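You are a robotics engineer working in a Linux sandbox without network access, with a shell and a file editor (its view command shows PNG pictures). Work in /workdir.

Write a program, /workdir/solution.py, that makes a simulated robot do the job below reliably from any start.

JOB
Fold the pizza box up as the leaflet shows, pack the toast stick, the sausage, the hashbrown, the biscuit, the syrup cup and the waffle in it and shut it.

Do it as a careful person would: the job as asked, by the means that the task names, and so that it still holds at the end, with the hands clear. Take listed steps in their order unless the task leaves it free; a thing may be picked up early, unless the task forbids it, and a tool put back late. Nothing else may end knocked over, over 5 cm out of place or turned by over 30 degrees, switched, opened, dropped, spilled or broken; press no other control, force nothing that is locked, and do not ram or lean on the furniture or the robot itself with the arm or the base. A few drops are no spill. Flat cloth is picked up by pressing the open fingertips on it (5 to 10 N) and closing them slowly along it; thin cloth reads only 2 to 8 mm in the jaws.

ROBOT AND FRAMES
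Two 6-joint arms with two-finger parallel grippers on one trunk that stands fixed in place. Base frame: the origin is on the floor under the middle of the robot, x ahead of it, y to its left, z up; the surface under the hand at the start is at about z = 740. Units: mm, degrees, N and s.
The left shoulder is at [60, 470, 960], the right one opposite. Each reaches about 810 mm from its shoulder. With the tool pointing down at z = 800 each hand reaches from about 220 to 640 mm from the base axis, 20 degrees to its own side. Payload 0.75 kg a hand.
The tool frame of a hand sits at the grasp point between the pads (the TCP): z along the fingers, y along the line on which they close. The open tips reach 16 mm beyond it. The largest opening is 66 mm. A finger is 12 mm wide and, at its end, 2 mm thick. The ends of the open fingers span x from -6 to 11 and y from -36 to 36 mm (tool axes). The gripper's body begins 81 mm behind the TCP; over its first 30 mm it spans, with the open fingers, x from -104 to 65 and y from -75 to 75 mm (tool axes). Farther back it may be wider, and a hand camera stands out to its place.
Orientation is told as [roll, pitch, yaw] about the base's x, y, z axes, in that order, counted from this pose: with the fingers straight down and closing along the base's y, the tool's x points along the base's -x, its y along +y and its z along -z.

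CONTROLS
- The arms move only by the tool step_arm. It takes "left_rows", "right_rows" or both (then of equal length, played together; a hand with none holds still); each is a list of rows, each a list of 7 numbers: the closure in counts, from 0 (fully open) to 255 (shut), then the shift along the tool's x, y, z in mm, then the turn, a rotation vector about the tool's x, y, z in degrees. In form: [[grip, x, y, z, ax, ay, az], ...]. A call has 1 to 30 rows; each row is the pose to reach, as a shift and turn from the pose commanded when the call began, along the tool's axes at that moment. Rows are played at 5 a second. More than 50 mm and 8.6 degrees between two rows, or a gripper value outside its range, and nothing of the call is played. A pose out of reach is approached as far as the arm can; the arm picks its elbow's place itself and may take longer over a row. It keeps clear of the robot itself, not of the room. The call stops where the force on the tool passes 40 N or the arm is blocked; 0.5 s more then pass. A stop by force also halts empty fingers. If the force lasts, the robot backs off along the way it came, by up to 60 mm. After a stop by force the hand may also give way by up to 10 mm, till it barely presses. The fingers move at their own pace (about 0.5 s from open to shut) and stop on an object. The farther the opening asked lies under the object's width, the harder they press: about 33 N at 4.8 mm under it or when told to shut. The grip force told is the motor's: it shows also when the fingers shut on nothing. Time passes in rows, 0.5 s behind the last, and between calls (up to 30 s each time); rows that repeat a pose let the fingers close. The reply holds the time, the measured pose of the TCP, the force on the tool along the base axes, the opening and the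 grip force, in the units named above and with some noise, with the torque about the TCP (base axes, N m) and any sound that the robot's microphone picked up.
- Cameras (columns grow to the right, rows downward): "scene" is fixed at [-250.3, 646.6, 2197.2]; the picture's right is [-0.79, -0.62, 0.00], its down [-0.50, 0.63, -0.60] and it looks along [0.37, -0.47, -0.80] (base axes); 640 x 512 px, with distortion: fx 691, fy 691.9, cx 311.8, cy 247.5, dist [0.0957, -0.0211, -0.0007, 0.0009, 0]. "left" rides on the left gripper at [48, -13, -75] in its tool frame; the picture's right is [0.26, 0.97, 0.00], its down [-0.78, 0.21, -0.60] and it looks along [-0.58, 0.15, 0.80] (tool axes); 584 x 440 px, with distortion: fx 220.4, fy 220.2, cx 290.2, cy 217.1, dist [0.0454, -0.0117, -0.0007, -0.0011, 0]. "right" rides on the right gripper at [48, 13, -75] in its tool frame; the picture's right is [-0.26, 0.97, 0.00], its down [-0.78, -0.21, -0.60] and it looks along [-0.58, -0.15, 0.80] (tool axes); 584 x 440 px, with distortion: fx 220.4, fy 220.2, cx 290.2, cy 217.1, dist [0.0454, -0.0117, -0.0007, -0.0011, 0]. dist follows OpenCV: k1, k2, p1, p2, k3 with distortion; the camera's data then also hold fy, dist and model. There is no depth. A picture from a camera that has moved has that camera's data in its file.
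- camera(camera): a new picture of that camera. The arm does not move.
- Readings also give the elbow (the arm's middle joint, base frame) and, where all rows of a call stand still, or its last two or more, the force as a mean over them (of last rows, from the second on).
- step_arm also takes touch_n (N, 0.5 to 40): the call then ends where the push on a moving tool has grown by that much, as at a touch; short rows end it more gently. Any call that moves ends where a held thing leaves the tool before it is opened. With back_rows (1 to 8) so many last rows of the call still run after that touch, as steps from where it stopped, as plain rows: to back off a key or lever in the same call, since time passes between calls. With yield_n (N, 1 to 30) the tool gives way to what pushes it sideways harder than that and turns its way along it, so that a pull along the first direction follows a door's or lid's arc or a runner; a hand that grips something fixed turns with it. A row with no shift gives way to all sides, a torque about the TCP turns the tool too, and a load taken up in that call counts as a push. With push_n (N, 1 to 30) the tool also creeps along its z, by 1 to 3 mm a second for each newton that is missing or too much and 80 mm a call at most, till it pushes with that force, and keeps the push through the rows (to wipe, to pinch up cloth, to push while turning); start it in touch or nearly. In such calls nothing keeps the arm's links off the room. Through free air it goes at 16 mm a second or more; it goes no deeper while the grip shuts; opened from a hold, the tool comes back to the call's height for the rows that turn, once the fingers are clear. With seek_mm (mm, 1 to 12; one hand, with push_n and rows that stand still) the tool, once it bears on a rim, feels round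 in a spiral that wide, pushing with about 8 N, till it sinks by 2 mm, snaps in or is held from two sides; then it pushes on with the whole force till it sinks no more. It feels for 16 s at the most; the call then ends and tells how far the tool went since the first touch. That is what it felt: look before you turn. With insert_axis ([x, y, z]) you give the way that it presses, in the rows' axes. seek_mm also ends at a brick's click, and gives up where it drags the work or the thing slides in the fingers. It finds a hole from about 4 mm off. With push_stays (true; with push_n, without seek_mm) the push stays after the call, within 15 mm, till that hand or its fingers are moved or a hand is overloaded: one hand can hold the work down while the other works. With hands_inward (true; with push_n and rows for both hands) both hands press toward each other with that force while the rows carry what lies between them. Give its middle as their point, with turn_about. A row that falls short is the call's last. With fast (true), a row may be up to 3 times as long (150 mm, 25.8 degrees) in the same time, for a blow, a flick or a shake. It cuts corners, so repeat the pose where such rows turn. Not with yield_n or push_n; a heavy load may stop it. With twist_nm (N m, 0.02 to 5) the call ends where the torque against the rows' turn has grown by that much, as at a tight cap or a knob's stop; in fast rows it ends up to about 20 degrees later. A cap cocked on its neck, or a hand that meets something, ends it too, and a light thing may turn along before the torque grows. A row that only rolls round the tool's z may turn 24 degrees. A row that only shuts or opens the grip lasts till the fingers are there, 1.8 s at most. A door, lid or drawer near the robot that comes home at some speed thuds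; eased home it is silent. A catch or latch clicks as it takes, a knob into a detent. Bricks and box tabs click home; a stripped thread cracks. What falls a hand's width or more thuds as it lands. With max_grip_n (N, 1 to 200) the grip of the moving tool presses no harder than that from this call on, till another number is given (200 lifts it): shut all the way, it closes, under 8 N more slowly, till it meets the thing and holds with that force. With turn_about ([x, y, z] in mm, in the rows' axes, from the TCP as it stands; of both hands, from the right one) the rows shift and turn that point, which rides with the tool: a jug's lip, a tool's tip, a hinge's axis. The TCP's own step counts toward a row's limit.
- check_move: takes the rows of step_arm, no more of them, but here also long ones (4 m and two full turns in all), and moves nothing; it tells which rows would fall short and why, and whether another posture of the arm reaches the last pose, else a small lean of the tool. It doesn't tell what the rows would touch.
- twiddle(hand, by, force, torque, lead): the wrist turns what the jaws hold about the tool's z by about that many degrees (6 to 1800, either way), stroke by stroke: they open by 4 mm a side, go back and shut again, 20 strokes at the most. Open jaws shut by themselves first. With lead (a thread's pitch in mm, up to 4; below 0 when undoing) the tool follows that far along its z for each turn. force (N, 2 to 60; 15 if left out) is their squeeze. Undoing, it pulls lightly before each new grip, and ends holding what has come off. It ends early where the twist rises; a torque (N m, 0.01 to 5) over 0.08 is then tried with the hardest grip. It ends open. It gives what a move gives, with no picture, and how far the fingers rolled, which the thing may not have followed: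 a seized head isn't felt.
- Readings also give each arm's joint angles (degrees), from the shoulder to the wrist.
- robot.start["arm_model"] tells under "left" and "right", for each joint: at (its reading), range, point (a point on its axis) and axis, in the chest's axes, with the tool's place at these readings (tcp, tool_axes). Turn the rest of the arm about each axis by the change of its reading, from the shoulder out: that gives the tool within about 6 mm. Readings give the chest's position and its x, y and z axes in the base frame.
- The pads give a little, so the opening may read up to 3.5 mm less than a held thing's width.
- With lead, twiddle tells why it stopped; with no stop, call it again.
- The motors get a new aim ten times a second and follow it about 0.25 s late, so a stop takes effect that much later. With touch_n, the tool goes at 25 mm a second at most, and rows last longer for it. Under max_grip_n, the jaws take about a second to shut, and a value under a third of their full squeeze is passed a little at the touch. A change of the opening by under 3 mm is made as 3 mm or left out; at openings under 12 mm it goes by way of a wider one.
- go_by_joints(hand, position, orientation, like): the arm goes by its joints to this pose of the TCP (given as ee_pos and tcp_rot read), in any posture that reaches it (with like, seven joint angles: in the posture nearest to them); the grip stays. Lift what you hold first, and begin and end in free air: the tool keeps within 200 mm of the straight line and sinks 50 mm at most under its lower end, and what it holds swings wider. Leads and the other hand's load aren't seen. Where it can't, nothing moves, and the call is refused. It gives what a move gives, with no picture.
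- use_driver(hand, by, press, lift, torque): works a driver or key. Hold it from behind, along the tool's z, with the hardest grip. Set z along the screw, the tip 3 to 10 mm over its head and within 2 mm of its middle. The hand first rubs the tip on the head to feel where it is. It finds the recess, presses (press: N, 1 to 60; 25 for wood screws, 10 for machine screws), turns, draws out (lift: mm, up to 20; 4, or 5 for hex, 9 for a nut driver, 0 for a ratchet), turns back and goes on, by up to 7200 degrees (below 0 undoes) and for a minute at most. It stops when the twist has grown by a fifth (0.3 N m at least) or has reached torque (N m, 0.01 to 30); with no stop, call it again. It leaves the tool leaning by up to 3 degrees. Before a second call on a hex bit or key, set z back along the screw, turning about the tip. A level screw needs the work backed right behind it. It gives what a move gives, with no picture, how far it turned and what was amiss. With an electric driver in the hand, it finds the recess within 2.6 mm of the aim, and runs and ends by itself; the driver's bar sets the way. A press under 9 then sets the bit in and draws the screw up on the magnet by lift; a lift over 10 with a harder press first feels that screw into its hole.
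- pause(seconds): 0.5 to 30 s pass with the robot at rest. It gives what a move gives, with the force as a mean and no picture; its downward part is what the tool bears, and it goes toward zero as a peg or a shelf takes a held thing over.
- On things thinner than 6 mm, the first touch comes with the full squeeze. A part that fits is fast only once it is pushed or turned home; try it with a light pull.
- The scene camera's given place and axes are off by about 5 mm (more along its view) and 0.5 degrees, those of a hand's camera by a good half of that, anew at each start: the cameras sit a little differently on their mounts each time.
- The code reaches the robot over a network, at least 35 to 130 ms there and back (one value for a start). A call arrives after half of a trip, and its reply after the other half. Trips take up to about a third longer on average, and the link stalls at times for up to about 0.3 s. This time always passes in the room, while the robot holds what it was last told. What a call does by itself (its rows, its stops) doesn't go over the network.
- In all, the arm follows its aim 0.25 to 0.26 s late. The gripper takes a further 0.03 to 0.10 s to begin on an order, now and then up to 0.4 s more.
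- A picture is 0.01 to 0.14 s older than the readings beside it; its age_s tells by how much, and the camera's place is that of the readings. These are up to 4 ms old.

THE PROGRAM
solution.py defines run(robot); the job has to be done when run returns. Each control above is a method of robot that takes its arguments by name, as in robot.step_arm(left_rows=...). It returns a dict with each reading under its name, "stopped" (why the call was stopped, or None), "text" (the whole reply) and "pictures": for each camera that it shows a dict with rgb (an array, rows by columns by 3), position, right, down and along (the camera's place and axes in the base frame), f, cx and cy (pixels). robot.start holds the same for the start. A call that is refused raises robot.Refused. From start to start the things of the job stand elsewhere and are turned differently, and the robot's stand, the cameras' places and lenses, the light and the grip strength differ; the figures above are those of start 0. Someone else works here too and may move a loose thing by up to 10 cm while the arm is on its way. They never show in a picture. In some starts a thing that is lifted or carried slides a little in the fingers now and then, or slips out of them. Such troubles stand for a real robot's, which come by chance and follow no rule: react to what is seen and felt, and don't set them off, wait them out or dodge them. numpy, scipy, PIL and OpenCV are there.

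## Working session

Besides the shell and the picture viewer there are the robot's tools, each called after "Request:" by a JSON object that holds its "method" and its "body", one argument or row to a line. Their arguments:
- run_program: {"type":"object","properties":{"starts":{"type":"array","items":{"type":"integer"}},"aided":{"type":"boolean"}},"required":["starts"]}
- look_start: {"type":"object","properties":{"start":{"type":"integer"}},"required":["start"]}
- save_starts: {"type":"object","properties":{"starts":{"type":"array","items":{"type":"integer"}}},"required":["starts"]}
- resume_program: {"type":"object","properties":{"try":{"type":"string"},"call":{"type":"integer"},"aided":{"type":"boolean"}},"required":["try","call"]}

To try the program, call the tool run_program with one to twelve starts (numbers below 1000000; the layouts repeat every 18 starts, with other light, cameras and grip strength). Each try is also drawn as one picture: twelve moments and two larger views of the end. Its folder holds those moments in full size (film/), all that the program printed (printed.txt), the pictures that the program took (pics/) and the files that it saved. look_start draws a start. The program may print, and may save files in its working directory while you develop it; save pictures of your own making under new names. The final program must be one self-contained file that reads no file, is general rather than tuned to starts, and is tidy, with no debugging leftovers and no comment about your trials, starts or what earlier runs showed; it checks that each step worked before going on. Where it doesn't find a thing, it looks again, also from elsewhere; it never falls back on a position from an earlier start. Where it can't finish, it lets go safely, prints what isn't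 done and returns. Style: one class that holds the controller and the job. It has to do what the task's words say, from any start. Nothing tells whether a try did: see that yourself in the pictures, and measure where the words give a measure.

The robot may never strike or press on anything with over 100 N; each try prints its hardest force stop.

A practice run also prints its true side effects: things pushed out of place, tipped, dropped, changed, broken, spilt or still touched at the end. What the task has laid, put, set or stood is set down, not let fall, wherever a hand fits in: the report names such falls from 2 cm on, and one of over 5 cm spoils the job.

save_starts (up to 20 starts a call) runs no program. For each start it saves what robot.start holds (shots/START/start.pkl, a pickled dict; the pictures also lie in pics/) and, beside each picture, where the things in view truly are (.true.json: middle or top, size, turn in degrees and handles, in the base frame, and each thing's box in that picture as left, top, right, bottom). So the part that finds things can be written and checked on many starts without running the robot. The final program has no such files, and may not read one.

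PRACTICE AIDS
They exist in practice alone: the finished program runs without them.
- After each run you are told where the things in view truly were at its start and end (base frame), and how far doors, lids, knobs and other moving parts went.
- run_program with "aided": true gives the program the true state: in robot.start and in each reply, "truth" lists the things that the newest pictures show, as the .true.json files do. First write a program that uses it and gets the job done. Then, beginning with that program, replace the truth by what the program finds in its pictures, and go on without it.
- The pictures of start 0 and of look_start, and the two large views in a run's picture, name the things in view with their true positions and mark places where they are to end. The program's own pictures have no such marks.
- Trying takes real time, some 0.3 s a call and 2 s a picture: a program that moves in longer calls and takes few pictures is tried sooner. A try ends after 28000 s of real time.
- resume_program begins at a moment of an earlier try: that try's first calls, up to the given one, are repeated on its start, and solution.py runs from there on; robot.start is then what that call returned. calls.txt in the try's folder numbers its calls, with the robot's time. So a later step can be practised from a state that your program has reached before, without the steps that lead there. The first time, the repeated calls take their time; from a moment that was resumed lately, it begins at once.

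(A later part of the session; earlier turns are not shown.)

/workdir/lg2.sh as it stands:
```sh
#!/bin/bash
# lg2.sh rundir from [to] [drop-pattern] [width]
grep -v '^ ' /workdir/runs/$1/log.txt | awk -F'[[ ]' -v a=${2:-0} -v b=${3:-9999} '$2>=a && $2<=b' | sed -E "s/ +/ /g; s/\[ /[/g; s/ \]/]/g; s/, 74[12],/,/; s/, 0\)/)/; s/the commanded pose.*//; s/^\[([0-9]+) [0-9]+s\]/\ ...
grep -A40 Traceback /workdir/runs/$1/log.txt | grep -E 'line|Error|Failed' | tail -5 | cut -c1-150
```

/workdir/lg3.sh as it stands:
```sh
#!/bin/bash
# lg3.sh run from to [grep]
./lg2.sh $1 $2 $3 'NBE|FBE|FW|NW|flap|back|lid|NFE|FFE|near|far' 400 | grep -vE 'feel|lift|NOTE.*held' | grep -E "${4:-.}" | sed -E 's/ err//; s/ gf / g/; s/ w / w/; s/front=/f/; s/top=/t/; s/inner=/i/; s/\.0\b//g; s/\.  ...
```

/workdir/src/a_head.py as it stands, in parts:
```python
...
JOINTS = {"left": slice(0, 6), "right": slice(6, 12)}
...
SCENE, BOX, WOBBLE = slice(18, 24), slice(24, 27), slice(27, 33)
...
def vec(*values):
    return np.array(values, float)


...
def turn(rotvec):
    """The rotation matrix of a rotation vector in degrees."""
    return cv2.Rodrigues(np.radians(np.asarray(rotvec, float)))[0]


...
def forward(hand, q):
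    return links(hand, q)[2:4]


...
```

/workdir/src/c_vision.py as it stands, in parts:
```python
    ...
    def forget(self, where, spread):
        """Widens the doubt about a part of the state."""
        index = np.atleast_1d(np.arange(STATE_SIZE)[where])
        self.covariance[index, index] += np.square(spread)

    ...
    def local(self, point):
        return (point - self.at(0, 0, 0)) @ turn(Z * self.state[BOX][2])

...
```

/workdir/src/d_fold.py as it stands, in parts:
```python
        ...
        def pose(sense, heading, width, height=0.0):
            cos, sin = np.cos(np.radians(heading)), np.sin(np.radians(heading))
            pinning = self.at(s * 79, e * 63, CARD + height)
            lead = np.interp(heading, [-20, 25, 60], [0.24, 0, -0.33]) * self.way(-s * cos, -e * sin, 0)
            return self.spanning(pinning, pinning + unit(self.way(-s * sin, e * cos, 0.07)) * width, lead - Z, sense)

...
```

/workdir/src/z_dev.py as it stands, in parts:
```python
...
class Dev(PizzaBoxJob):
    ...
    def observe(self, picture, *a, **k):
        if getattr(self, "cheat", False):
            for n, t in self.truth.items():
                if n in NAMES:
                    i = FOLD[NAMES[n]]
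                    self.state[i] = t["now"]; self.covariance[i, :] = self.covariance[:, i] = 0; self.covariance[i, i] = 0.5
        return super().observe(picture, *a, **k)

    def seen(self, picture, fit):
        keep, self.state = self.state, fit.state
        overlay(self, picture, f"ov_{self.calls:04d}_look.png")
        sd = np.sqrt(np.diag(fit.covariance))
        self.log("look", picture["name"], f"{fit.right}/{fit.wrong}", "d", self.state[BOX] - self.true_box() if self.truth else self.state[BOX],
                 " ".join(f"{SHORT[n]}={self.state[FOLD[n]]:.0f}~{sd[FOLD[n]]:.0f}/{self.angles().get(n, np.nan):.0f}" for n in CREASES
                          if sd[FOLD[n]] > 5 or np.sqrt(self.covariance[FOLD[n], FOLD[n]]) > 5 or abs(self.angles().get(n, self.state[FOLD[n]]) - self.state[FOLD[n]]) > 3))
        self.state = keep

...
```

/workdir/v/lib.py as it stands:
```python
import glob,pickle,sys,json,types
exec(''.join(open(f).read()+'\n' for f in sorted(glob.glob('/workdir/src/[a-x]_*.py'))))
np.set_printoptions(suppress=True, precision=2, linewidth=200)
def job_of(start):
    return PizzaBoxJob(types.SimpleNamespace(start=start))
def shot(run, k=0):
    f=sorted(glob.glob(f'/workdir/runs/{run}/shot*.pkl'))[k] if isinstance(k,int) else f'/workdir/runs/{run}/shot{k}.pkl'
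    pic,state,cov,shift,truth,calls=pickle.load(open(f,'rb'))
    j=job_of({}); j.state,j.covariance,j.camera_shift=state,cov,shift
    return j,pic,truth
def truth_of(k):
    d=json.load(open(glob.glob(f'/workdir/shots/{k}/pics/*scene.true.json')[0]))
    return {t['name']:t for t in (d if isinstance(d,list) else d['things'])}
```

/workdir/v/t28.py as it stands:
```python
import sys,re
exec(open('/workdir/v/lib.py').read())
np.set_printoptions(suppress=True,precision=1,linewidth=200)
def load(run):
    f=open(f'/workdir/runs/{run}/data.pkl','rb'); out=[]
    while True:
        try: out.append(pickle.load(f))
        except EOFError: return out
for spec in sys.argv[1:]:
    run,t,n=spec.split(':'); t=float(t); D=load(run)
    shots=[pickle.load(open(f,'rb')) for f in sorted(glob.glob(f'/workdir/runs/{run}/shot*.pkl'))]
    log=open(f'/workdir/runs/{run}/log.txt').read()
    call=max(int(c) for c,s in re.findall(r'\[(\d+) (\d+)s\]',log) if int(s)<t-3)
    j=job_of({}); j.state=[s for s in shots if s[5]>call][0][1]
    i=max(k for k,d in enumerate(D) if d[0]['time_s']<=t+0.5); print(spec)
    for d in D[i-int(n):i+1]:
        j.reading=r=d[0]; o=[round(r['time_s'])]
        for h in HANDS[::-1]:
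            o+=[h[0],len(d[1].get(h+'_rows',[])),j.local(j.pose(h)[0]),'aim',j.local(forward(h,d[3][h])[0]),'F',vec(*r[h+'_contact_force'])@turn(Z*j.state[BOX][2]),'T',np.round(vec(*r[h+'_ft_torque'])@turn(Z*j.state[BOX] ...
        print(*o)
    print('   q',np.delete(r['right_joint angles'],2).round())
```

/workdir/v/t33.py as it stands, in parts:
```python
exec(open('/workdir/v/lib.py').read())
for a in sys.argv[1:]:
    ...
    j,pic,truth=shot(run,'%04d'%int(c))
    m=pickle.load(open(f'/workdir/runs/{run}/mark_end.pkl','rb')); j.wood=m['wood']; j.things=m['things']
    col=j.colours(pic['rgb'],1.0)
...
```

```bash
cd /workdir; grep -n -E '^(PIN|FLAT|STEEPEST|STIFFNESS|TIP_)' src/a_head.py; grep -h 'force on the tool passed' runs/079_*/log.txt | grep NOTE | head -3 | cut -c1-600; cat > v/t35.py <<'E'
exec(open('/workdir/v/t28.py').read().split('for spec')[0])
for spec in sys.argv[1:]:
    run,t0,t1,h=spec.split(':'); D=load(run)
    shots=[pickle.load(open(f,'rb')) for f in sorted(glob.glob(f'/workdir/runs/{run}/shot*.pkl'))]
    log=open(f'/workdir/runs/{run}/log.txt').read()
    call=max(int(c) for c,s in re.findall(r'\[(\d+) (\d+)s\]',log) if int(s)<float(t0))
    j=job_of({}); j.state=[s for s in shots if s[5]>call][0][1]; print(spec)
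    for d in D:
        j.reading=r=d[0]
        if float(t0)<=r['time_s']<=float(t1) and h+'_rows' in d[1]:
            p,t=j.pose(h); w=r[h+'_width']; R=turn(Z*j.state[BOX][2])
            print(round(r['time_s'],1),len(d[1][h+'_rows']),j.local(p-t[:,1]*w/2),j.local(p+t[:,1]*w/2),'along',np.round(t[:,2]@R,2).tolist(),'err',(p-forward(h,d[3][h])[0])@R,'w',w,'gf',r[h+'_gripper_force'],'ask',d[4][h]@R,'F',vec(*r[h+'_contact_force'])@R)
E
python3 v/t35.py 079_start243:298:353:right
```

```text
28:STIFFNESS = np.array([1.4, 5.0, 5.3, 1.4, 2.5, 0.25])  # N m per degree
32:TIP_THICKNESS, TIP_WIDTH = 2.3, 10.0
33:PIN = 15.0  # the force that pins the card to the table
36:STEEPEST = 46.0  # how far the hand leans with a fingertip on the table
86:FLAT = 8.0  # a panel under this angle has no gap for a fingertip
[298 648s] NOTE ['stopped in row 2 (right hand): the force on the tool passed its limit at 40 N (the readings are from after the stop); the commanded pose is now the measured one']
[183 360s] NOTE ['stopped in row 10 (right hand): the force on the tool passed its limit at 40 N (the readings are from after the stop); the commanded pose is now the measured one']
[215 465s] NOTE ['stopped in row 10 (right hand): the force on the tool passed its limit at 40 N (the readings are from after the stop); the commanded pose is now the measured one']
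079_start243:298:353:right
299.8 12 [-78.9  63.7  64. ] [-131.4  103.4   68.6] along [0.08, 0.22, -0.97] err [ 0.1  0.7 -1. ] w 66.0 gf 0.1 ask [0. 0. 0.] F [-0.4  0.2 -2. ]
300.9 3 [-78.9  62.   62.9] [-131.6  101.5   67.3] along [0.09, 0.23, -0.97] err [ 0.  -1.1 -2.2] w 66.0 gf 0.0 ask [0. 0. 0.] F [ 0.9  0.7 -0.7]
302.1 3 [-78.5  63.1  64.6] [-130.7  103.2   69.2] along [0.09, 0.23, -0.97] err [ 0.7  0.3 -0.4] w 66.0 gf 0.0 ask [0. 0. 0.] F [ 1.   2.  -1.1]
303.9 6 [-78.8  62.4  10.1] [-131.3  102.3   14.6] along [0.09, 0.23, -0.97] err [ 0.2 -0.5 -1. ] w 66.0 gf 0.0 ask [0. 0. 0.] F [-1.  -0.4  0.2]
305.8 7 [-78.7  64.6   4.5] [-131.3  103.8    9. ] along [0.09, 0.23, -0.97] err [0.3 1.4 1.5] w 65.7 gf 0.2 ask [  0.   0. -18.] F [-0.4  0.2 15.9]
308.7 16 [-75.6  61.8   3.6] [-70.7 100.7   6. ] along [0.1, 0.05, -0.99] err [-0.8  6.   0.8] w 39.3 gf 1.1 ask [  0.    0.  -19.7] F [-0.5 -2.8  5.6]
311.9 3 [-77.3  50.9   3.8] [-70.2 116.3   8.1] along [0.1, 0.05, -0.99] err [-1.1  1.3  0.8] w 66.0 gf 0.0 ask [0. 0. 0.] F [ 0.4 -0.4  0.6]
314.1 8 [-84.4  46.3  68.4] [-76.7 111.7  72.7] along [0.1, 0.05, -0.99] err [-1.1  0.1  0.8] w 66.0 gf 0.0 ask [0. 0. 0.] F [0.8 1.8 0.5]
316.9 11 [  10.2 -113.4  209. ] [  9.9 -47.4 208.8] along [-0.0, -0.0, -1.0] err [ 0.1 -0.4 -1.1] w 66.0 gf 0.1 ask [0. 0. 0.] F [ 1.6  0.1 -0.8]
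323.5 12 [79.8 50.4 66.3] [132.1  90.4  71. ] along [-0.09, 0.23, -0.97] err [ 0.  -0.9  1.4] w 66.0 gf 0.1 ask [0. 0. 0.] F [ 0.9  0.3 -0.5]
324.7 3 [79.5 50.6 64.1] [131.8  90.6  68.5] along [-0.09, 0.22, -0.97] err [-0.3 -0.7 -1. ] w 66.0 gf 0.1 ask [0. 0. 0.] F [ 0.8  0.5 -0.5]
325.8 3 [80.4 51.  64. ] [132.7  91.   68.7] along [-0.09, 0.23, -0.97] err [ 0.6 -0.3 -0.9] w 66.0 gf 0.2 ask [0. 0. 0.] F [ 2.2  0.1 -0.8]
327.6 6 [78.9 50.1  9.3] [131.2  90.1  13.7] along [-0.09, 0.22, -0.97] err [-0.9 -1.2 -1.8] w 66.0 gf 0.1 ask [0. 0. 0.] F [-1.2 -1.3 -1. ]
329.6 7 [79.1 50.7  4.1] [131.4  90.2   8.4] along [-0.09, 0.23, -0.97] err [-0.7 -0.9  1. ] w 65.7 gf 0.1 ask [  0.   0. -18.] F [ 0.2 -0.5 18.2]
333.3 16 [77.8 50.8  3.3] [63.4 74.9  5.4] along [0.01, 0.09, -1.0] err [-2.4 -0.7  0.3] w 28.2 gf 0.1 ask [  0.    0.  -17.8] F [-2.5 -2.9 20.6]
336.0 8 [74.1 54.1  4.9] [70.1 56.2  5.3] along [0.07, 0.31, -0.95] err [-5.4  2.6  1.9] w 4.5 gf 2.2 ask [ -0.9  -0.5 -15.8] F [-5.3 -1.5 20.9]
352.4 8 [75.9 54.3  5.3] [63.7 60.6  6.5] along [0.07, 0.31, -0.95] err [  6.6 -22.4   0.6] w 13.8 gf 0.1 ask [-2.7 -1.2 -7.4] F [-2.5 -3.1  5.2]
```

```bash
cd /workdir; ./lg3.sh 079_start262 330 448 . | cut -c1-150 | head -70
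```

```text
330 look right 54/0 d [-8.5 7.4 0.2] t0~0/3 i71~1/67~2/78
330 crease inner 0 1 0 34 71
330 MARK inner call 330
330 place [-84 240 -18] 222 195 now 812 room 173
336 look right 163/0 d [-9.6 6.6 0.5]~2/78
336 place [0 156 0] 62 26 now 200 room 25
342 look right 166/0 d [-11 6.7 0.4]~2/78
342 place [0 0 0] 26 26 now 26 room 23
354 look left 100/27 d [-10.5 6.6 0.3] t0~0/3~2/78
354 look left 89/33 d [-9.4 6.1 0] t0~0/3~2/78
354 look left 76/13 d [-10.4 6.5 0.3] t0~0/3~2/78
354 look left 102/1 d [-10.2 6.5 0.2] t0~0/3~2/78
354 look left 58/36 d [-10.9 7.5 0.4] t0~0/3~2/78
354 MARK ready call 354
354 front 1 0 0.8529047151781983
356 look left 25/1 d [-10.2 6.5 0.2] t0~0/3~2/78
361 inner held [-0 -1.5 1.7] w2.5 g6.7 F [0.4 -2 0.8] (316,-187,-2) i55
371 under [158.8 1.6] [1.3 1 0.4] w65.7 g0.1 F [-0.9 -0 4.2] (316,-187,-2) t2 i59 f12
372 go [149 15 33 66] [149.8 13.6] [1.4 1.1 -1.5] w66 g0 F [0.5 -0.5 -1] (316,-187,-2) t2 i59 f14
373 go [142 27 38 66] [146.5 21.7] [1.3 4.1 -5.4] w66 g0 F [0.3 1.4 -2.1] (316,-187,-2) t2 i59 f22
374 go [134 35 42 66] [135.9 33.7] [3.2 1.7 -1.7] w66 g0.1 F [0.1 4 -0.9] (316,-187,-2) t2 i59 f37
375 go [124 40 46 66] [127.1 39.1] [2.2 2.9 -1.5] w66 g0 F [0.2 2.8 -3.2] (316,-187,-2) t2 i59 f47
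376 go [115 43 50 66] [114.5 47.6] [1.7 -0.5 4.3] w66 g0.1 F [-0.7 4.4 -0.6] (316,-187,-2) t2 i59 f64
377 go [107 44 53 66] [107.1 45.2] [0.7 -0.3 1.2] w66 g0.1 F [0.7 3.3 -1.7] (316,-188,-2) t2 i59 f70
378 go [103 43 54 66] [102.4 45] [0 -0.6 1.6] w66 g0 F [-0.4 3.9 0.7] (316,-188,-2) t2 i59 f76
379 go [101 43 54 66] [100.8 43.7] [0.1 -0.2 0.2] w66 g0.2 F [-0.3 4.3 -0.6] (316,-188,-2) t2 i59 f78
380 go [98 43 54 66] [99.3 42.5] [-0.6 1.3 -1] w66 g0.1 F [0.4 4.3 0.5] (316,-188,-2) t2 i59 f80
381 go [95 43 54 66] [93.9 44.3] [-0.1 -1.1 0.8] w66 g0 F [1.2 2.1 -0.6] (316,-188,-2) t2 i59 f88
382 go [92 43 54 66] [92.4 44.3] [-1.4 0.3 0.8] w66 g0.1 F [-1.2 4.1 0.4] (316,-188,-2) t2 i59 f90
382 RETRY close_front the front wall isn't up
389 look right 115/24 d [-9.9 6.4 0.1] f18~7/nan i68~2/59~4/79
391 look scene 246/91 d [-9.3 5.3 0.2] f19~7/nan
391 RETRY close_front the can't be found
393 look right 130/23 d [-9.8 6.6 0.1] f18~7/nan i68~2/59~4/79
393 place [0 48 0] 37 19 now 39 room 26
399 look right 146/4 d [-10.5 6.6 0.4] f18~7/nan i68~2/59~4/79
399 place [0 0 0] 20 20 now 20 room 26
400 MARK ready call 400
400 front 1 0 1.093341162105799
402 look left 26/50 d [-10.7 6.7 0.5] f18~7/47 i68~2/59
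413 under [146.1 19.8] [-0.2 -11.2 19.6] w66 g0.7 F [-0.5 1 10.4] (315,-169,-1) t8 i108 f74
413 RETRY close_front the left hand doesn't get under the front wall
420 look right 132/13 d [-11 6.3 0.5] f18~7/nan~4/79
420 place [0 0 0] 22 22 now 22 room 30
421 MARK ready call 421
421 front 1 0 1.1714628699436374
423 look left 24/50 d [-11.3 6.3 0.5] f18~7/47 t0~0/4
432 under [146.8 19.6] [1.2 -10.5 19.4] w66 g0 F [-0.4 0.6 9.4] (315,-174,-1) t8 i108 f73
432 RETRY close_front the left hand doesn't get under the front wall
439 look right 142/13 d [-10.5 6.8 0.4] f18~7/nan~4/79
439 place [0 0 0] 25 25 now 25 room 34
440 MARK ready call 440
440 front 1 0 1.4046042701670065
442 look left 25/50 d [-10.9 6.8 0.5] f18~7/47 t0~0/4
448 under [147 19.7] [0.9 -10.3 19.5] w66 g0.2 F [-0.6 1.2 10.4] (314,-179,-1) t8 i108 f73
448 RETRY close_front the left hand doesn't get under the front wall
```

```bash
cd /workdir; ./lg3.sh 079_start248 365 523 . | cut -c1-150 | grep -v -E '^[0-9]+ (push|go \[1[1-4])' | head -90
```

```text
365 inner held [1.5 -0.4 1.5] w2.4 g6.3 F [0.4 0.4 0.2] (362,-235,-3) f1 t3 i53
373 under [159.7 0.9] [-0.5 1.8 -0.5] w65.6 g0 F [-1.5 1.8 5.6] (363,-236,-4) f15 t3 i48
379 go [107 44 53 66] [106.6 46.2] [2.9 -0.8 2.2] w66 g0 F [0.1 2.3 -0.9] (364,-236,-4) f84 t3 i48
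380 go [103 43 54 66] [105.4 43.5] [3.2 2.3 -0] w66 g0 F [-1.3 3.4 0] (364,-236,-4) f86 t3 i48
381 go [101 43 54 66] [101.8 44.9] [2.2 0.7 1.4] w66 g0.1 F [0.1 3.9 -1.5] (364,-236,-4) f90 t3 i48
382 go [98 43 54 66] [101 44.7] [2.7 2.9 1.2] w66 g0.2 F [-0.2 5.1 0] (364,-237,-4) f90 t3 i48
383 go [95 43 54 66] [99.9 44.4] [4.4 4.9 0.9] w66 g0.1 F [-4.3 11.6 0.9] (365,-239,-4) f90 t3 i48
384 go [103 41 52 66] [103.7 43.6] [2.7 1.2 2.6] w66 g0.1 F [3.2 -1.7 0.2] (365,-239,-4) f88 t3 i48
385 go [103 41 52 54] [104.4 39.4] [-0.5 1.8 -1.8] w53.8 g1 F [-0 1.6 1.8] (365,-239,-4) f87 t3 i58
386 go [103 41 52 45] [103.9 39.7] [-1 1.3 -1.5] w44.8 g0.7 F [1.4 1.8 0.6] (365,-239,-4) f88 t3 i62
387 go [103 41 52 37] [103.1 40] [-1.5 0.3 -0.7] w37.6 g1.9 F [-1.3 2.9 2.7] (365,-239,-4) f89 t4 i66
390 go [103 41 52 30] [102.1 41.7] [-0.8 -0.2 0.3] w29 g2.9 F [1.3 -0.1 2.4] (365,-239,-4) f90 t5 i74
393 go [103 41 52 24] [101.7 42.6] [-0.2 -0.8 1.6] w23.8 g4 F [1.4 1.7 5.6] (365,-239,-5) f90 t7 i82
394 go [103 41 52 20] [102.7 41.8] [-0.3 -0.2 1.3] w21.2 g6.5 F [0.1 1.2 9.4] (365,-239,-5) f89 t8 i97
395 MARK clamped call 395
400 press 10 [103 41.7] [-0.5 0.1 1] w20.8 g5.9 F [0.7 2.2 8.6] (365,-239,-5) f89 t8 i100
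404 press 10 [103.3 38.7] [-2.3 0.2 -1.8] w21.2 g2.2 F [1.1 1.1 5.8] (365,-244,-4) f84 t10 i114
405 press 10 [102.2 37.6] [-5.5 -0.1 -4.1] w18.4 g25.4 F [-1.8 6.3 9.1] (366,-241,743,-3,1) f88 t4 i131
406 press 10 [102.7 37.6] [-5 0.7 -4.5] w17.4 g22.2 F [-1.6 10.6 9] (367,-241,750,-3,5) f90 t8 i141
407 press 10 [103.9 36.9] [-3.3 2 -5.3] w17.2 g21.4 F [-3.3 16.5 13.3] (369,-240,755,-3,8) f90 t19 i137
408 press 10 [108.4 33.8] [0.5 4.8 -6.2] w22.6 g15 F [-0.6 11.7 5.4] (373,-233,-4) f90 t28 i133
409 press 12 [108.7 33.7] [0.6 5.1 -6.5] w22.4 g13.9 F [-2.5 15.3 11.6] (373,-233,743,-4,1) f91 t33 i132
410 press 15 [108.7 33.7] [1.1 5.2 -6.5] w22.2 g13.7 F [-0.8 15.1 14.1] (373,-233,744,-4,1) f91 t34 i131
411 press 18 [109 33.7] [1.2 5.5 -6.7] w22 g13.3 F [-3 14.9 15.3] (373,-233,745,-3,2) f91 t37 i130
412 press 21 [109.1 33.6] [1.5 5.6 -6.7] w22 g13.7 F [-2.1 16 19.2] (373,-233,746,-3,2) f91 t39 i129
413 press 24 [109.4 33.5] [1.4 6 -6.9] w21.8 g12.1 F [-2.3 15.9 22] (374,-233,747,-3,3) f91 t41 i128
414 press 27 [109.6 33.3] [1.7 6.3 -7.1] w21.6 g12.2 F [-1.5 14.8 25.2] (374,-234,748,-3,4) f91 t44 i127
415 press 30 [109.7 33] [1.8 6.4 -7.5] w21.6 g12.1 F [-0.1 11.7 25.9] (374,-234,749,-3,4) f91 t47 i126
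416 press 33 [109.7 33] [2.1 6.3 -7.4] w21.8 g12.6 F [-2.2 14.7 27.4] (374,-234,749,-3,5) f90 t50 i124
418 press 8 [109 31.8] [1.8 5.6 -8.5] w22 g13 F [2 8.5 4.1] (375,-235,752,-3,6) f90 t61 i119
419 press 12 [109 31.8] [1.8 5.6 -8.6] w22 g12.9 F [-0 10.7 6] (375,-235,752,-3,6) f90 t60 i119
420 press 15 [109 31.8] [1.8 5.6 -8.6] w22 g13.1 F [0.4 12.5 11.4] (375,-235,751,-3,6) f90 t60 i119
421 press 18 [109 31.7] [1.8 5.6 -8.7] w22 g13.4 F [1 13.1 12] (375,-235,751,-3,6) f90 t60 i119
422 press 21 [109 31.7] [1.8 5.6 -8.7] w22 g13.4 F [1.1 12.6 14.7] (375,-235,751,-3,6) f90 t60 i119
423 press 24 [109 31.7] [1.7 5.6 -8.7] w22 g13.4 F [0 11.2 17.8] (375,-235,751,-3,6) f90 t60 i119
424 press 27 [109.1 31.8] [1.5 5.7 -8.5] w22 g12.6 F [1 12.3 20.5] (375,-235,752,-3,6) f90 t60 i119
425 press 30 [109.3 31.6] [1.4 6 -8.8] w21.8 g12.4 F [-1.5 12 24] (375,-235,752,-3,6) f90 t61 i119
426 press 33 [109.5 31.5] [1.5 6.1 -8.9] w22 g12.2 F [-0.4 12 26] (374,-235,752,-3,6) f90 t61 i119
427 press 36 [109.6 31.1] [1.5 6.2 -9.3] w22 g12.4 F [0.7 11.6 28.1] (374,-235,752,-3,6) f90 t62 i118
428 press 39 [109.7 30.8] [1.4 6.2 -9.4] w22.4 g14 F [2 10.1 29.7] (374,-235,752,-3,6) f90 t62 i117
430 press 8 [109.7 29.4] [0.1 6.1 -10.7] w22.6 g14.4 F [-0.6 16.6 4] (373,-234,752,-3,6) f90 t71 i109
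431 press 12 [109.7 29.5] [0.1 6 -10.6] w22.6 g15 F [0.6 13.7 5.9] (373,-234,752,-3,6) f90 t71 i110
432 press 15 [109.5 29.5] [0.3 5.9 -10.6] w22.6 g15.1 F [-0 15.3 8.5] (373,-234,752,-3,6) f90 t70 i110
433 press 18 [109.5 29.4] [0.3 5.8 -10.6] w22.8 g15.2 F [-0.2 14.7 12.2] (373,-234,752,-3,6) f90 t70 i110
434 press 21 [109.5 29.4] [0.3 5.8 -10.6] w22.8 g15.2 F [0.5 14.8 14.7] (373,-234,752,-3,6) f90 t70 i110
435 press 24 [109.5 29.3] [0.4 5.8 -10.7] w22.8 g14.7 F [1 15.4 17.3] (373,-234,752,-3,6) f90 t70 i110
436 press 27 [109.4 29.5] [0.4 5.7 -10.6] w22.6 g15.2 F [0.9 14.1 21.1] (373,-234,751,-3,6) f90 t70 i110
437 press 30 [109.5 29.4] [0.4 5.8 -10.7] w22.6 g15.7 F [0.1 13.8 23.9] (373,-235,751,-3,6) f90 t70 i110
438 press 33 [109.5 29.4] [0.4 5.8 -10.7] w22.6 g15.3 F [-0.3 15 26.4] (373,-235,751,-3,6) f90 t70 i110
439 press 36 [109.5 29.4] [0.3 5.9 -10.7] w22.6 g15.2 F [0.9 14.5 28.9] (373,-235,752,-3,6) f90 t70 i110
441 press 8 [109.4 29.1] [-0.5 5.7 -11] w22.6 g15 F [-2.1 16.1 2.1] (373,-235,752,-3,6) f90 t74 i106
444 press 4 [103.2 32.4] [-6.8 -0.1 -8.1] w21.6 g11.3 F [-0.8 2 0.6] (367,-241,752,-3,6) f89 t58 i109
446 loose [-0.7 0.4 -1.3] w45.2 g0.1 F [0.6 -0.6 -0.5] (369,-259,-3) f52 t38 i79
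447 RETRY close_front the front wall's tabs aren't in their slots
454 look right 127/0 d [-4.3 1.9 -1] f53~2/nan t20~9/38 i66~9/79~2/81
454 place [-12 96 6] 46 26 now 82 room 18
460 look right 122/0 d [-4 2.6 -0.8] t20~9/nan i66~9/79~2/81
460 place [0 0 0] 26 26 now 26 room 18
461 MARK ready call 461
461 front -1 0 0.10964243566581805
464 look left 1/40 d [-4 2.7 -0.8] t20~9/38 i66~9/79
478 go [107 44 54 66] [107.7 43.9] [1.4 0.2 -0.3] w66 g0.1 F [-0.2 1.8 -0.3] (356,-163,3) f80 t38 i76
479 go [103 43 54 66] [104 42.8] [0.4 1 -0.7] w66 g0 F [-0.3 2.5 -0.6] (356,-163,3) f85 t38 i76
480 go [101 43 54 66] [99.9 43.8] [-1.6 -1.2 0.3] w66 g0.1 F [0.1 3.4 -0.2] (356,-163,3) f90 t38 i76
481 go [98 43 54 66] [99.8 41.3] [-0.6 1.6 -2.4] w66 g0.1 F [-0.7 4.8 -0.5] (356,-163,3) f90 t38 i76
482 go [95 43 54 66] [98.3 41.1] [1.4 3.1 -2.5] w66 g0 F [-2.1 8.5 3.1] (357,-164,2) f91 t38 i76
483 go [100 41 52 66] [100.4 40] [1.1 0.6 -1.1] w66 g0 F [0.3 3.7 0.5] (357,-164,2) f90 t38 i76
484 go [100 41 52 54] [100.2 39.6] [1.2 0.4 -1.4] w54.2 g0.6 F [0.7 2 0.1] (357,-164,2) f90 t38 i76
485 go [100 41 52 45] [102 35.3] [-2.4 1.9 -5.5] w45.8 g1.2 F [0.6 2.3 -2.9] (357,-164,2) f87 t38 i76
486 go [100 41 52 37] [101.2 36.6] [-2.9 1.2 -4.4] w37.4 g0.3 F [-0.6 1.6 -1.6] (357,-164,2) f89 t38 i76
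487 go [100 41 52 30] [100.2 39.6] [-0.7 0.5 -1.5] w30 g1.3 F [0.1 3.9 -0.4] (357,-164,2) f90 t38 i76
488 go [100 41 52 24] [100.2 39.3] [1.1 0.4 -1.6] w24.4 g0.7 F [1.6 1.1 -0.9] (357,-164,2) f90 t38 i76
491 go [100 41 52 20] [100.5 40.5] [1 0.9 -0.7] w19.6 g2.6 F [1 2.3 -0.6] (357,-164,2) f89 t42 i84
492 MARK clamped call 492
495 press 10 [101.5 38.7] [0.7 1 -2.3] w20 g4.1 F [0.3 1.9 7] (357,-165,2) f87 t50 i84
496 press 10 [101.5 38.7] [0.7 1 -2.3] w20 g3.6 F [1.1 1.5 6.8] (357,-165,2) f87 t50 i84
497 press 10 [101.4 38.6] [0.6 0.9 -2.5] w19.8 g3.7 F [2.3 0.7 5.1] (357,-165,2) f87 t49 i90
498 press 10 [101.2 38.4] [0.1 0.8 -2.8] w19.6 g3.2 F [2.1 1.3 3.3] (357,-164,743,2,1) f89 t50 i108
499 press 10 [101 38.4] [-0.8 0.6 -2.8] w19.6 g2.2 F [1.1 4 4.9] (356,-164,2) f90 t56 i116
500 press 10 [100.8 38.3] [-1.2 0.4 -2.9] w19.6 g2.3 F [1.3 5 4.9] (356,-163,3) f90 t60 i120
501 press 12 [100.9 38] [-1.3 0.4 -3.2] w19.6 g2.6 F [1.3 5.8 6.6] (356,-163,3) f90 t61 i119
502 press 15 [100.8 37.5] [-1.5 0.2 -3.5] w20 g3.4 F [0.5 6.5 10.1] (356,-163,3) f90 t61 i119
503 press 18 [101.2 36.9] [-1.8 0.4 -4] w20.6 g5.7 F [1.3 4.4 11.8] (356,-163,3) f90 t62 i118
504 press 21 [101.1 36.3] [-1.6 0.2 -4.4] w21 g6.6 F [0.6 8 15] (356,-163,3) f90 t63 i117
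505 press 24 [101.8 35.6] [-1.7 0.8 -5] w21.2 g7.8 F [2.6 2.9 16.5] (356,-163,3) f90 t67 i113
506 press 27 [101.5 35.1] [-1.6 0.5 -5.3] w21.6 g8.4 F [1.7 5.4 19.3] (356,-163,3) f90 t68 i112
507 press 30 [102.3 34.2] [-2 1.2 -6.2] w21.8 g10 F [1.5 4 20.9] (355,-163,3) f90 t72 i108
508 press 33 [102.4 33.7] [-2 1.1 -6.5] w22.2 g10.7 F [2.7 3.2 23] (355,-163,2) f90 t72 i108
509 press 36 [103.7 31.8] [-2.5 2.4 -8.5] w22 g14.1 F [0.5 5.5 27] (355,-162,747,2,3) f90 t78 i102
510 NOTE ['heard: click,click']
```

```bash
cd /workdir; cp -r src src_old17; cat > v/t36.py <<'E'
"""colours at the 'wrong' probes for hand-camera looks, with the state set from the truth-ish (logged posterior)"""
exec(open('/workdir/v/lib.py').read())
import os,re,multiprocessing as mp
cv2.setNumThreads(1)
def one(f):
    pic,state,cov,shift,truth,calls=pickle.load(open(f,'rb'))
    if pic['name']!='left': return
    run=f.split('/')[-2]
    m=pickle.load(open(f'/workdir/runs/{run}/mark_end.pkl','rb'))
    if 'left' not in m['wood']: return
    j=job_of({}); j.state,j.covariance,j.camera_shift=state,cov,m['camera_shift']; j.wood=m['wood']
    if cov[JOINTS['left'],JOINTS['left']][3,3]>4: return
    out=[]
    if not os.path.exists(f.replace('shot','ov_').replace('.pkl','_look.png')): return
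    j.forget(BOX,[6,6,2]); s0,c0=j.state.copy(),j.covariance.copy()
    global WARM
    for warm in (0.5,0.8*sum(j.wood['left'][:2]),0.88*sum(j.wood['left'][:2])):
        WARM=warm; j.state,j.covariance=s0.copy(),c0.copy()
        got=[]; j.seen=lambda p,fit:got.append(fit)
        try: j.observe(pic,30)
        except Failed: pass
        out.append((got[0].right,got[0].wrong,*np.round(got[0].state[BOX]-s0[BOX],1)))
    WARM=0.5
    return run[-3:],calls,round(sum(j.wood['left'][:2]),2),out
fs=sorted(glob.glob('/workdir/runs/079_*/shot*.pkl'))
with mp.Pool(2) as p: res=[r for r in p.map(one,fs,chunksize=8) if r]
pickle.dump(res,open('/workdir/v/t36.pkl','wb'))
for k in range(3): print(k,'accepted',sum(r[3][k][0]>=30+3*r[3][k][1] for r in res),'of',len(res),'median wrong',np.median([r[3][k][1] for r in res]))
for r in res[::3]: print(r[0],r[1],r[2],*[f"{o[0]}/{o[1]}" for o in r[3]],[float(x) for x in r[3][1][2:]])
E
time python3 v/t36.py
```

```text
0 accepted 23 of 88 median wrong 17.0
1 accepted 37 of 88 median wrong 8.5
2 accepted 39 of 88 median wrong 6.0
234 354 0.78 77/0 77/0 77/0 [1.1, -1.4, 0.1]
234 871 0.78 41/20 41/10 41/8 [-1.9, 1.8, 0.0]
235 362 0.74 115/0 115/0 115/0 [0.3, -1.2, -0.0]
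235 753 0.74 43/0 43/0 43/0 [-2.4, -1.8, -0.2]
235 801 0.74 83/4 83/1 85/1 [-1.1, 0.9, 0.3]
235 877 0.74 55/5 55/2 55/2 [-3.8, 0.5, -0.0]
235 954 0.74 45/53 46/10 48/0 [0.1, -1.4, -0.0]
236 870 0.75 61/22 60/15 61/12 [-0.1, 3.4, -0.3]
236 934 0.75 53/29 53/12 51/12 [-1.1, 2.6, -0.2]
242 368 0.76 14/27 14/0 14/0 [-0.9, 1.5, 0.1]
242 850 0.76 42/9 42/3 15/5 [10.3, 0.5, -1.8]
243 885 0.78 66/17 66/7 66/7 [-4.0, 2.0, 0.1]
243 980 0.78 59/18 59/10 59/5 [-0.5, -1.1, -0.2]
247 638 0.75 17/5 17/0 17/0 [-0.1, -0.6, -0.0]
247 1603 0.75 71/30 71/16 71/14 [-1.9, -0.2, -0.8]
248 464 0.73 0/36 2/25 2/10 [1.1, -0.3, 0.0]
248 1006 0.73 40/9 40/7 40/7 [-1.1, 0.3, 0.2]
255 399 0.78 70/0 71/0 73/0 [-5.0, 3.7, 2.0]
255 947 0.78 8/29 8/18 8/11 [2.1, 0.0, 1.1]
255 994 0.78 38/47 38/25 37/14 [-5.2, -0.9, 2.5]
259 676 0.69 81/0 83/0 81/0 [-4.2, -10.2, 0.3]
259 828 0.69 66/14 66/11 66/10 [-0.8, -6.2, 0.0]
259 885 0.69 53/28 53/22 53/22 [-7.8, -5.4, -0.6]
262 423 0.74 47/25 47/24 47/24 [-2.9, -5.8, 0.0]
264 1073 0.8 73/30 75/19 74/19 [2.7, 1.4, -0.7]
264 1154 0.8 64/34 64/19 64/19 [0.2, 2.1, -0.4]
268 352 0.73 61/0 61/0 61/0 [-6.4, 7.5, -1.0]
268 813 0.73 55/16 55/4 55/3 [6.1, 3.8, 1.5]
268 889 0.73 39/19 39/5 39/4 [0.7, 7.1, 0.7]
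268 913 0.73 45/17 44/5 42/4 [1.9, 4.5, 0.9]
real	5m37.147s
user	9m41.671s
sys	0m12.915s
```

```bash
cd /workdir; grep -E 'crease|RETRY|place|look.*(far|NW|FW|near)=[0-9-]+~([5-9]|1[0-9])|rolled|leant|swept' runs/079_start247/log.txt | awk -F'[][ ]' '$2>60 && $2<390' | sed -E 's/ tip .*box/ box/; s/\.0\b//g' | cut -c1-130 | head -64
```

```text
[63 111s] crease near 0 1 -10 46 72
[71 124s] swept 156 inset 44.2 39.5 box (512, -323, 741, -26, 0) NFE=-9 near=141 NBE=-9
[78 150s] crease near 0 1 -10 46 86
[78 150s] place [-24.  84. -36.] 32 8 now 47 room 22
[84 164s] place [0. 0. 0.] 10 8 now 10 room 18
[86 170s] crease far 0 -1 0 46 0
[96 187s] rolled 46 57.2 inset 1.3 box (488, -236, 741, -62, 0) near=86 far=10
[102 196s] crease far 0 -1 0 46 9
[110 210s] rolled 46 55.7 inset 2.9 box (486, -233, 741, -62, 0) near=86 far=57
[116 219s] crease far 0 -1 0 46 23
[126 235s] rolled 46 49.4 inset 2.6 box (484, -232, 741, -62, 0) near=86 far=74
[133 246s] crease far 0 -1 0 46 36
[141 260s] leant box (483, -230, 741, -62, 0) near=86 far=128
[147 270s] crease far 0 -1 0 46 66
[153 280s] swept 156 inset 38 24.1 box (467, -211, 741, -59, 0) near=85 FBE=-1 far=104 FFE=-1
[158 302s] look right 34/13 d [  6.7 -16.9  -1.1] far=95~5/72 NFE=0~0/-9
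[160 308s] look right 24/37 d [ 14.2 -17.7  -4.2] far=90~11/72 NBE=0~0/-9
[162 315s] look scene 212/0 d [-3.2  1.4 -0.2] far=88~11/nan
[163 323s] crease far 0 -1 0 46 0
[169 334s] swept 156 inset 55.9 52.9 box (468, -214, 741, -60, 0) near=85 far=25
[176 360s] crease far 0 -1 0 46 23
[185 375s] leant box (465, -206, 742, -63, 0) near=85
[189 381s] look right 103/0 d [-5.1  0.4  0.6] far=39~5/20 NFE=0~0/-9
[191 385s] crease far 0 -1 0 46 39
[201 401s] rolled 46 36.1 inset -0.3 box (459, -202, 741, -64, 0) near=85 far=19
[202 402s] leant box (457, -202, 741, -64, 0) near=85 far=19
[208 412s] crease far 0 -1 0 46 20
[219 430s] leant box (455, -196, 741, -65, 0) near=85
[223 436s] look right 58/15 d [ 1.4 -9.9  0.1] far=66~5/20 NFE=0~0/-8
[226 448s] crease far 0 -1 0 46 19
[236 464s] leant box (446, -179, 742, -67, 0) near=85
[242 474s] crease far 0 -1 10 46 41
[252 490s] rolled 46 37.9 inset 1.8 box (445, -172, 741, -69, 0) near=85 FBE=1 far=20
[253 493s] leant box (444, -172, 741, -70, 0) near=85 FBE=1 far=20
[259 503s] crease far 0 -1 10 46 20
[273 525s] rolled 46 16.2 inset -20 box (448, -174, 742, -71, 0) near=85 FBE=1
[274 526s] leant box (447, -175, 742, -71, 0) near=85 FBE=1
[280 536s] crease far 0 -1 10 46 19
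[293 557s] rolled 46 14.4 inset -15.5 box (444, -163, 742, -73, 0) near=85 FBE=1
[294 559s] leant box (443, -162, 742, -73, 0) near=85 FBE=1
[298 565s] look right 98/0 d [-6.5  0.8  0.4] far=38~5/19
[300 569s] crease far 0 -1 10 46 37
[307 581s] rolled 46 36.3 inset -1.9 box (444, -158, 741, -74, 0) near=85 FBE=1 far=20
[308 584s] leant box (440, -157, 741, -75, 0) near=85 FBE=1 far=20
[310 587s] RETRY fold_easiest the far panel doesn't stand
[314 595s] place [ 48. -84.  12.] 35 10 now 268 room 28
[320 613s] place [0. 0. 0.] 22 9 now 22 room 26
[322 619s] crease far -60 -1 0 46 19
[331 634s] rolled 46 51.8 inset 1.2 box (485, -240, 741, -64, 0) near=86 NBE=-9 FBE=1 far=71
[338 645s] crease far -60 -1 0 46 35
[349 662s] leant box (484, -238, 741, -64, 0) near=86 NBE=-9 far=129
[355 671s] crease far -60 -1 0 46 62
[363 684s] swept 156 inset 35.1 22.4 box (473, -215, 741, -65, 0) near=86 NBE=-9 FBE=-1 far=103 FFE=-1
[368 706s] look right 45/15 d [  4.  -18.2  -0.2] far=94~5/70 NBE=0~0/-9
[371 719s] crease far -60 -1 0 46 69
[379 733s] swept 164 inset 41 30.8 box (470, -212, 741, -65, 0) near=86 NBE=-9 FBE=-7 far=140 FFE=-7
[386 759s] crease far -60 -1 0 46 84
[388 763s] place [ 24. -36.   6.] 18 0 now 83 room 26
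```

```bash
cd /workdir; for r in runs/079_*; do echo -n "${r: -3}: "; grep -E 'swept' $r/log.txt | sed -E 's/.*swept ([0-9]+) inset ([0-9.]+) ([-0-9.]+).*F \[ *([-0-9.]+) +([-0-9.]+) +([-0-9.]+) *\].*\) (.*)/\1 \2 \3 \6 \7/' | awk '{m=0; for(i=5;i<=NF;i++){split($i,a,"="); if(a[2]>m && a[1]!~/E$|front|top|inner/){m=a[2];n=a[1]}}; printf "%s:%d %d>%d F%d | ", n,m,$2,$3,$4}'; echo; done; sed -n '/^Panel/,/^FLAT/p' src/a_head.py; grep -n STANDING -A8 src/a_head.py | head -14
```

```text
234: far:138 39>34 F17 | near:140 42>34 F20 | NW:163 46>46 F15 | FW:163 42>41 F16 | 
235: near:138 40>31 F19 | far:138 41>33 F16 | FW:160 45>40 F15 | NW:162 45>40 F17 | 
236: near:141 41>38 F24 | far:139 40>32 F19 | NW:162 48>45 F16 | FW:162 40>38 F21 | 
242: far:139 41>39 F19 | near:142 40>37 F24 | NW:161 46>42 F18 | FW:164 49>48 F13 | 
243: near:141 42>38 F25 | far:139 41>35 F15 | NW:159 47>43 F17 | FW:158 42>38 F14 | 
247: near:141 44>39 F22 | far:104 38>24 F16 | near:85 55>52 F17 | far:103 35>22 F18 | far:140 41>30 F19 | NW:163 45>40 F19 | FW:162 43>41 F18 | 
248: near:141 45>42 F23 | far:139 40>34 F19 | NW:161 44>39 F18 | FW:163 40>36 F16 | 
255: far:138 43>40 F17 | near:140 39>33 F25 | FW:162 46>41 F18 | NW:163 41>38 F18 | 
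259: far:140 41>37 F16 | near:140 39>35 F20 | FW:165 41>38 F18 | NW:161 42>37 F16 | 
262: near:140 40>36 F24 | far:139 41>36 F17 | 
264: far:138 44>39 F13 | near:136 39>29 F19 | NW:163 47>46 F20 | FW:160 46>40 F16 | 
268: near:138 39>32 F20 | far:139 41>36 F18 | FW:161 40>36 F11 | NW:162 40>36 F19 | 
93:STANDING = {"near": Standing(53.2, 14, 70, 80, 156), "far": Standing(53.2, 14, 70, 80, 156),
94-            "wing": Standing(44, 16, 76, 88, 163), "flap": Standing(45, 15, 67, 52, 0), "inner": Standing(53.5, 7, 59, 45, 0)}
95-
96-# The folds of the tray once its front wall is latched.
97-TRAY = {"front": 90, "top": 83, "inner": 97, "near": 89, "far": 89, "near front ear": 90, "far front ear": 90}
98-
99-# The board and the foods: size, radius of the corners, colour beside the table's wood, grain, how much
100-# white light they may mirror, and the height of their top's edge.
101-Thing = namedtuple("Thing", "size corner tint grain glares brim")
```

```bash
cd /workdir; f(){ grep -E 'crease|RETRY|place|rolled|leant|swept' runs/079_start$1/log.txt | awk -F'[][ ]' -v a=$2 -v b=$3 '$2>a && $2<b' | sed -E 's/ tip .*box/ box/; s/\.0\b//g; s/ (front|top|inner|near|far|[NF][FB]E)=[-0-9]+//g' | cut -c1-100; }; f 264 540 790; echo; f 247 780 1000
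```

```text
[543 1153s] crease far wing -225 -1 0 46 14
[550 1166s] rolled 46 53.6 inset 15.5 box (583, -293, 742, -59, 0) NW=98
[556 1176s] crease far wing -225 -1 0 46 -1
[564 1190s] rolled 46 52.1 inset 15.6 box (583, -294, 742, -59, 0) NW=98
[570 1201s] crease far wing -225 -1 0 46 0
[578 1216s] rolled 46 53.5 inset 15.3 box (583, -296, 742, -59, 0) NW=98
[584 1226s] crease far wing -225 -1 0 46 -1
[592 1241s] rolled 46 53 inset 16 box (583, -297, 742, -59, 0) NW=98
[598 1251s] crease far wing -225 -1 0 46 0
[606 1266s] rolled 46 52.4 inset 15.8 box (583, -297, 742, -59, 0) NW=98
[612 1276s] crease far wing -225 -1 0 46 -1
[620 1290s] rolled 46 52.4 inset 16.9 box (583, -298, 742, -59, 0) NW=98
[626 1301s] crease far wing -225 -1 0 46 5
[637 1319s] rolled 46 53.9 inset 15.2 box (583, -299, 742, -59, 0) NW=98
[643 1329s] crease far wing -225 -1 0 46 8
[650 1342s] rolled 46 53.8 inset 15.5 box (583, -300, 742, -59, 0) NW=98
[656 1352s] crease far wing -225 -1 0 46 -1
[664 1367s] rolled 46 54 inset 16.8 box (583, -301, 742, -59, 0) NW=98
[670 1378s] crease far wing -225 -1 0 46 5
[678 1392s] rolled 46 54 inset 15.6 box (583, -302, 742, -59, 0) NW=98
[684 1402s] crease far wing -225 -1 0 46 -1
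[693 1419s] rolled 46 51.6 inset 14.5 box (583, -303, 742, -59, 0) NW=98
[699 1429s] crease far wing -225 -1 0 46 -1
[708 1444s] rolled 46 52.7 inset 15.9 box (583, -304, 742, -59, 0) NW=98
[714 1455s] crease far wing -225 -1 0 46 -1
[723 1470s] rolled 46 51.7 inset 15 box (584, -305, 742, -59, 0) NW=98 FW=3
[725 1474s] RETRY fold_easiest the far wing panel doesn't stand
[729 1481s] place [-24. 144.  -6.] 34 4 now 41 room 19
[735 1500s] place [0. 0. 0.] 13 6 now 13 room 21
[737 1506s] crease far wing -265 -1 0 46 4
[746 1522s] rolled 46 52.1 inset 9.8 box (559, -163, 742, -65, 0) NW=98 FW=16
[752 1532s] crease far wing -265 -1 0 46 15
[758 1543s] rolled 46 46.9 inset 9.6 box (558, -157, 742, -66, 0) NW=97 FW=64
[764 1553s] crease far wing -265 -1 0 46 29
[772 1567s] rolled 46 39.6 inset 9 box (558, -155, 742, -67, 0) NW=97 FW=84
[779 1579s] crease far wing -265 -1 0 46 48
[786 1591s] rolled 46 31.6 inset 13.8 box (557, -155, 742, -67, 0) NW=97 FW=116
[789 1595s] leant box (557, -154, 742, -67, 0) NW=97 FW=129

[785 1638s] crease near wing -225 1 0 46 1
[793 1652s] rolled 46 49.4 inset 14.9 box (574, -290, 742, -61, 0)
[802 1673s] crease near wing -225 1 0 46 0
[813 1691s] rolled 46 49.3 inset 16.3 box (573, -290, 742, -61, 0)
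[822 1711s] crease near wing -225 1 0 46 0
[832 1728s] rolled 46 48.9 inset 15.1 box (573, -289, 742, -61, 0)
[841 1749s] crease near wing -225 1 0 46 0
[853 1768s] rolled 46 49.2 inset 15.5 box (572, -288, 742, -61, 0)
[859 1779s] crease near wing -225 1 0 46 0
[871 1798s] rolled 46 52.6 inset 15.4 box (571, -288, 742, -60, 0)
[880 1819s] crease near wing -225 1 0 46 0
[890 1836s] rolled 46 48.8 inset 13.4 box (569, -286, 742, -60, 0)
[899 1857s] crease near wing -225 1 0 46 0
[907 1871s] rolled 46 48.9 inset 14.6 box (568, -285, 742, -60, 0)
[916 1892s] crease near wing -225 1 0 46 0
[927 1910s] rolled 46 49.3 inset 12.6 box (566, -283, 742, -60, 0)
[933 1921s] crease near wing -225 1 0 46 -3
[947 1943s] rolled 46 52 inset 13.5 box (565, -281, 742, -60, 0)
[953 1954s] crease near wing -225 1 0 46 -1
[966 1974s] rolled 46 54.5 inset 15.4 box (563, -280, 742, -60, 0) NW=4
[968 1978s] RETRY fold_easiest the near wing panel doesn't stand
[972 1986s] place [24.  0.  0.] 25 8 now 32 room 19
[978 2003s] place [0. 0. 0.] 12 10 now 12 room 22
[983 2020s] crease near wing -225 1 0 46 3
[991 2035s] rolled 46 48.5 inset 9.7 box (587, -283, 742, -60, 0) NW=13
```

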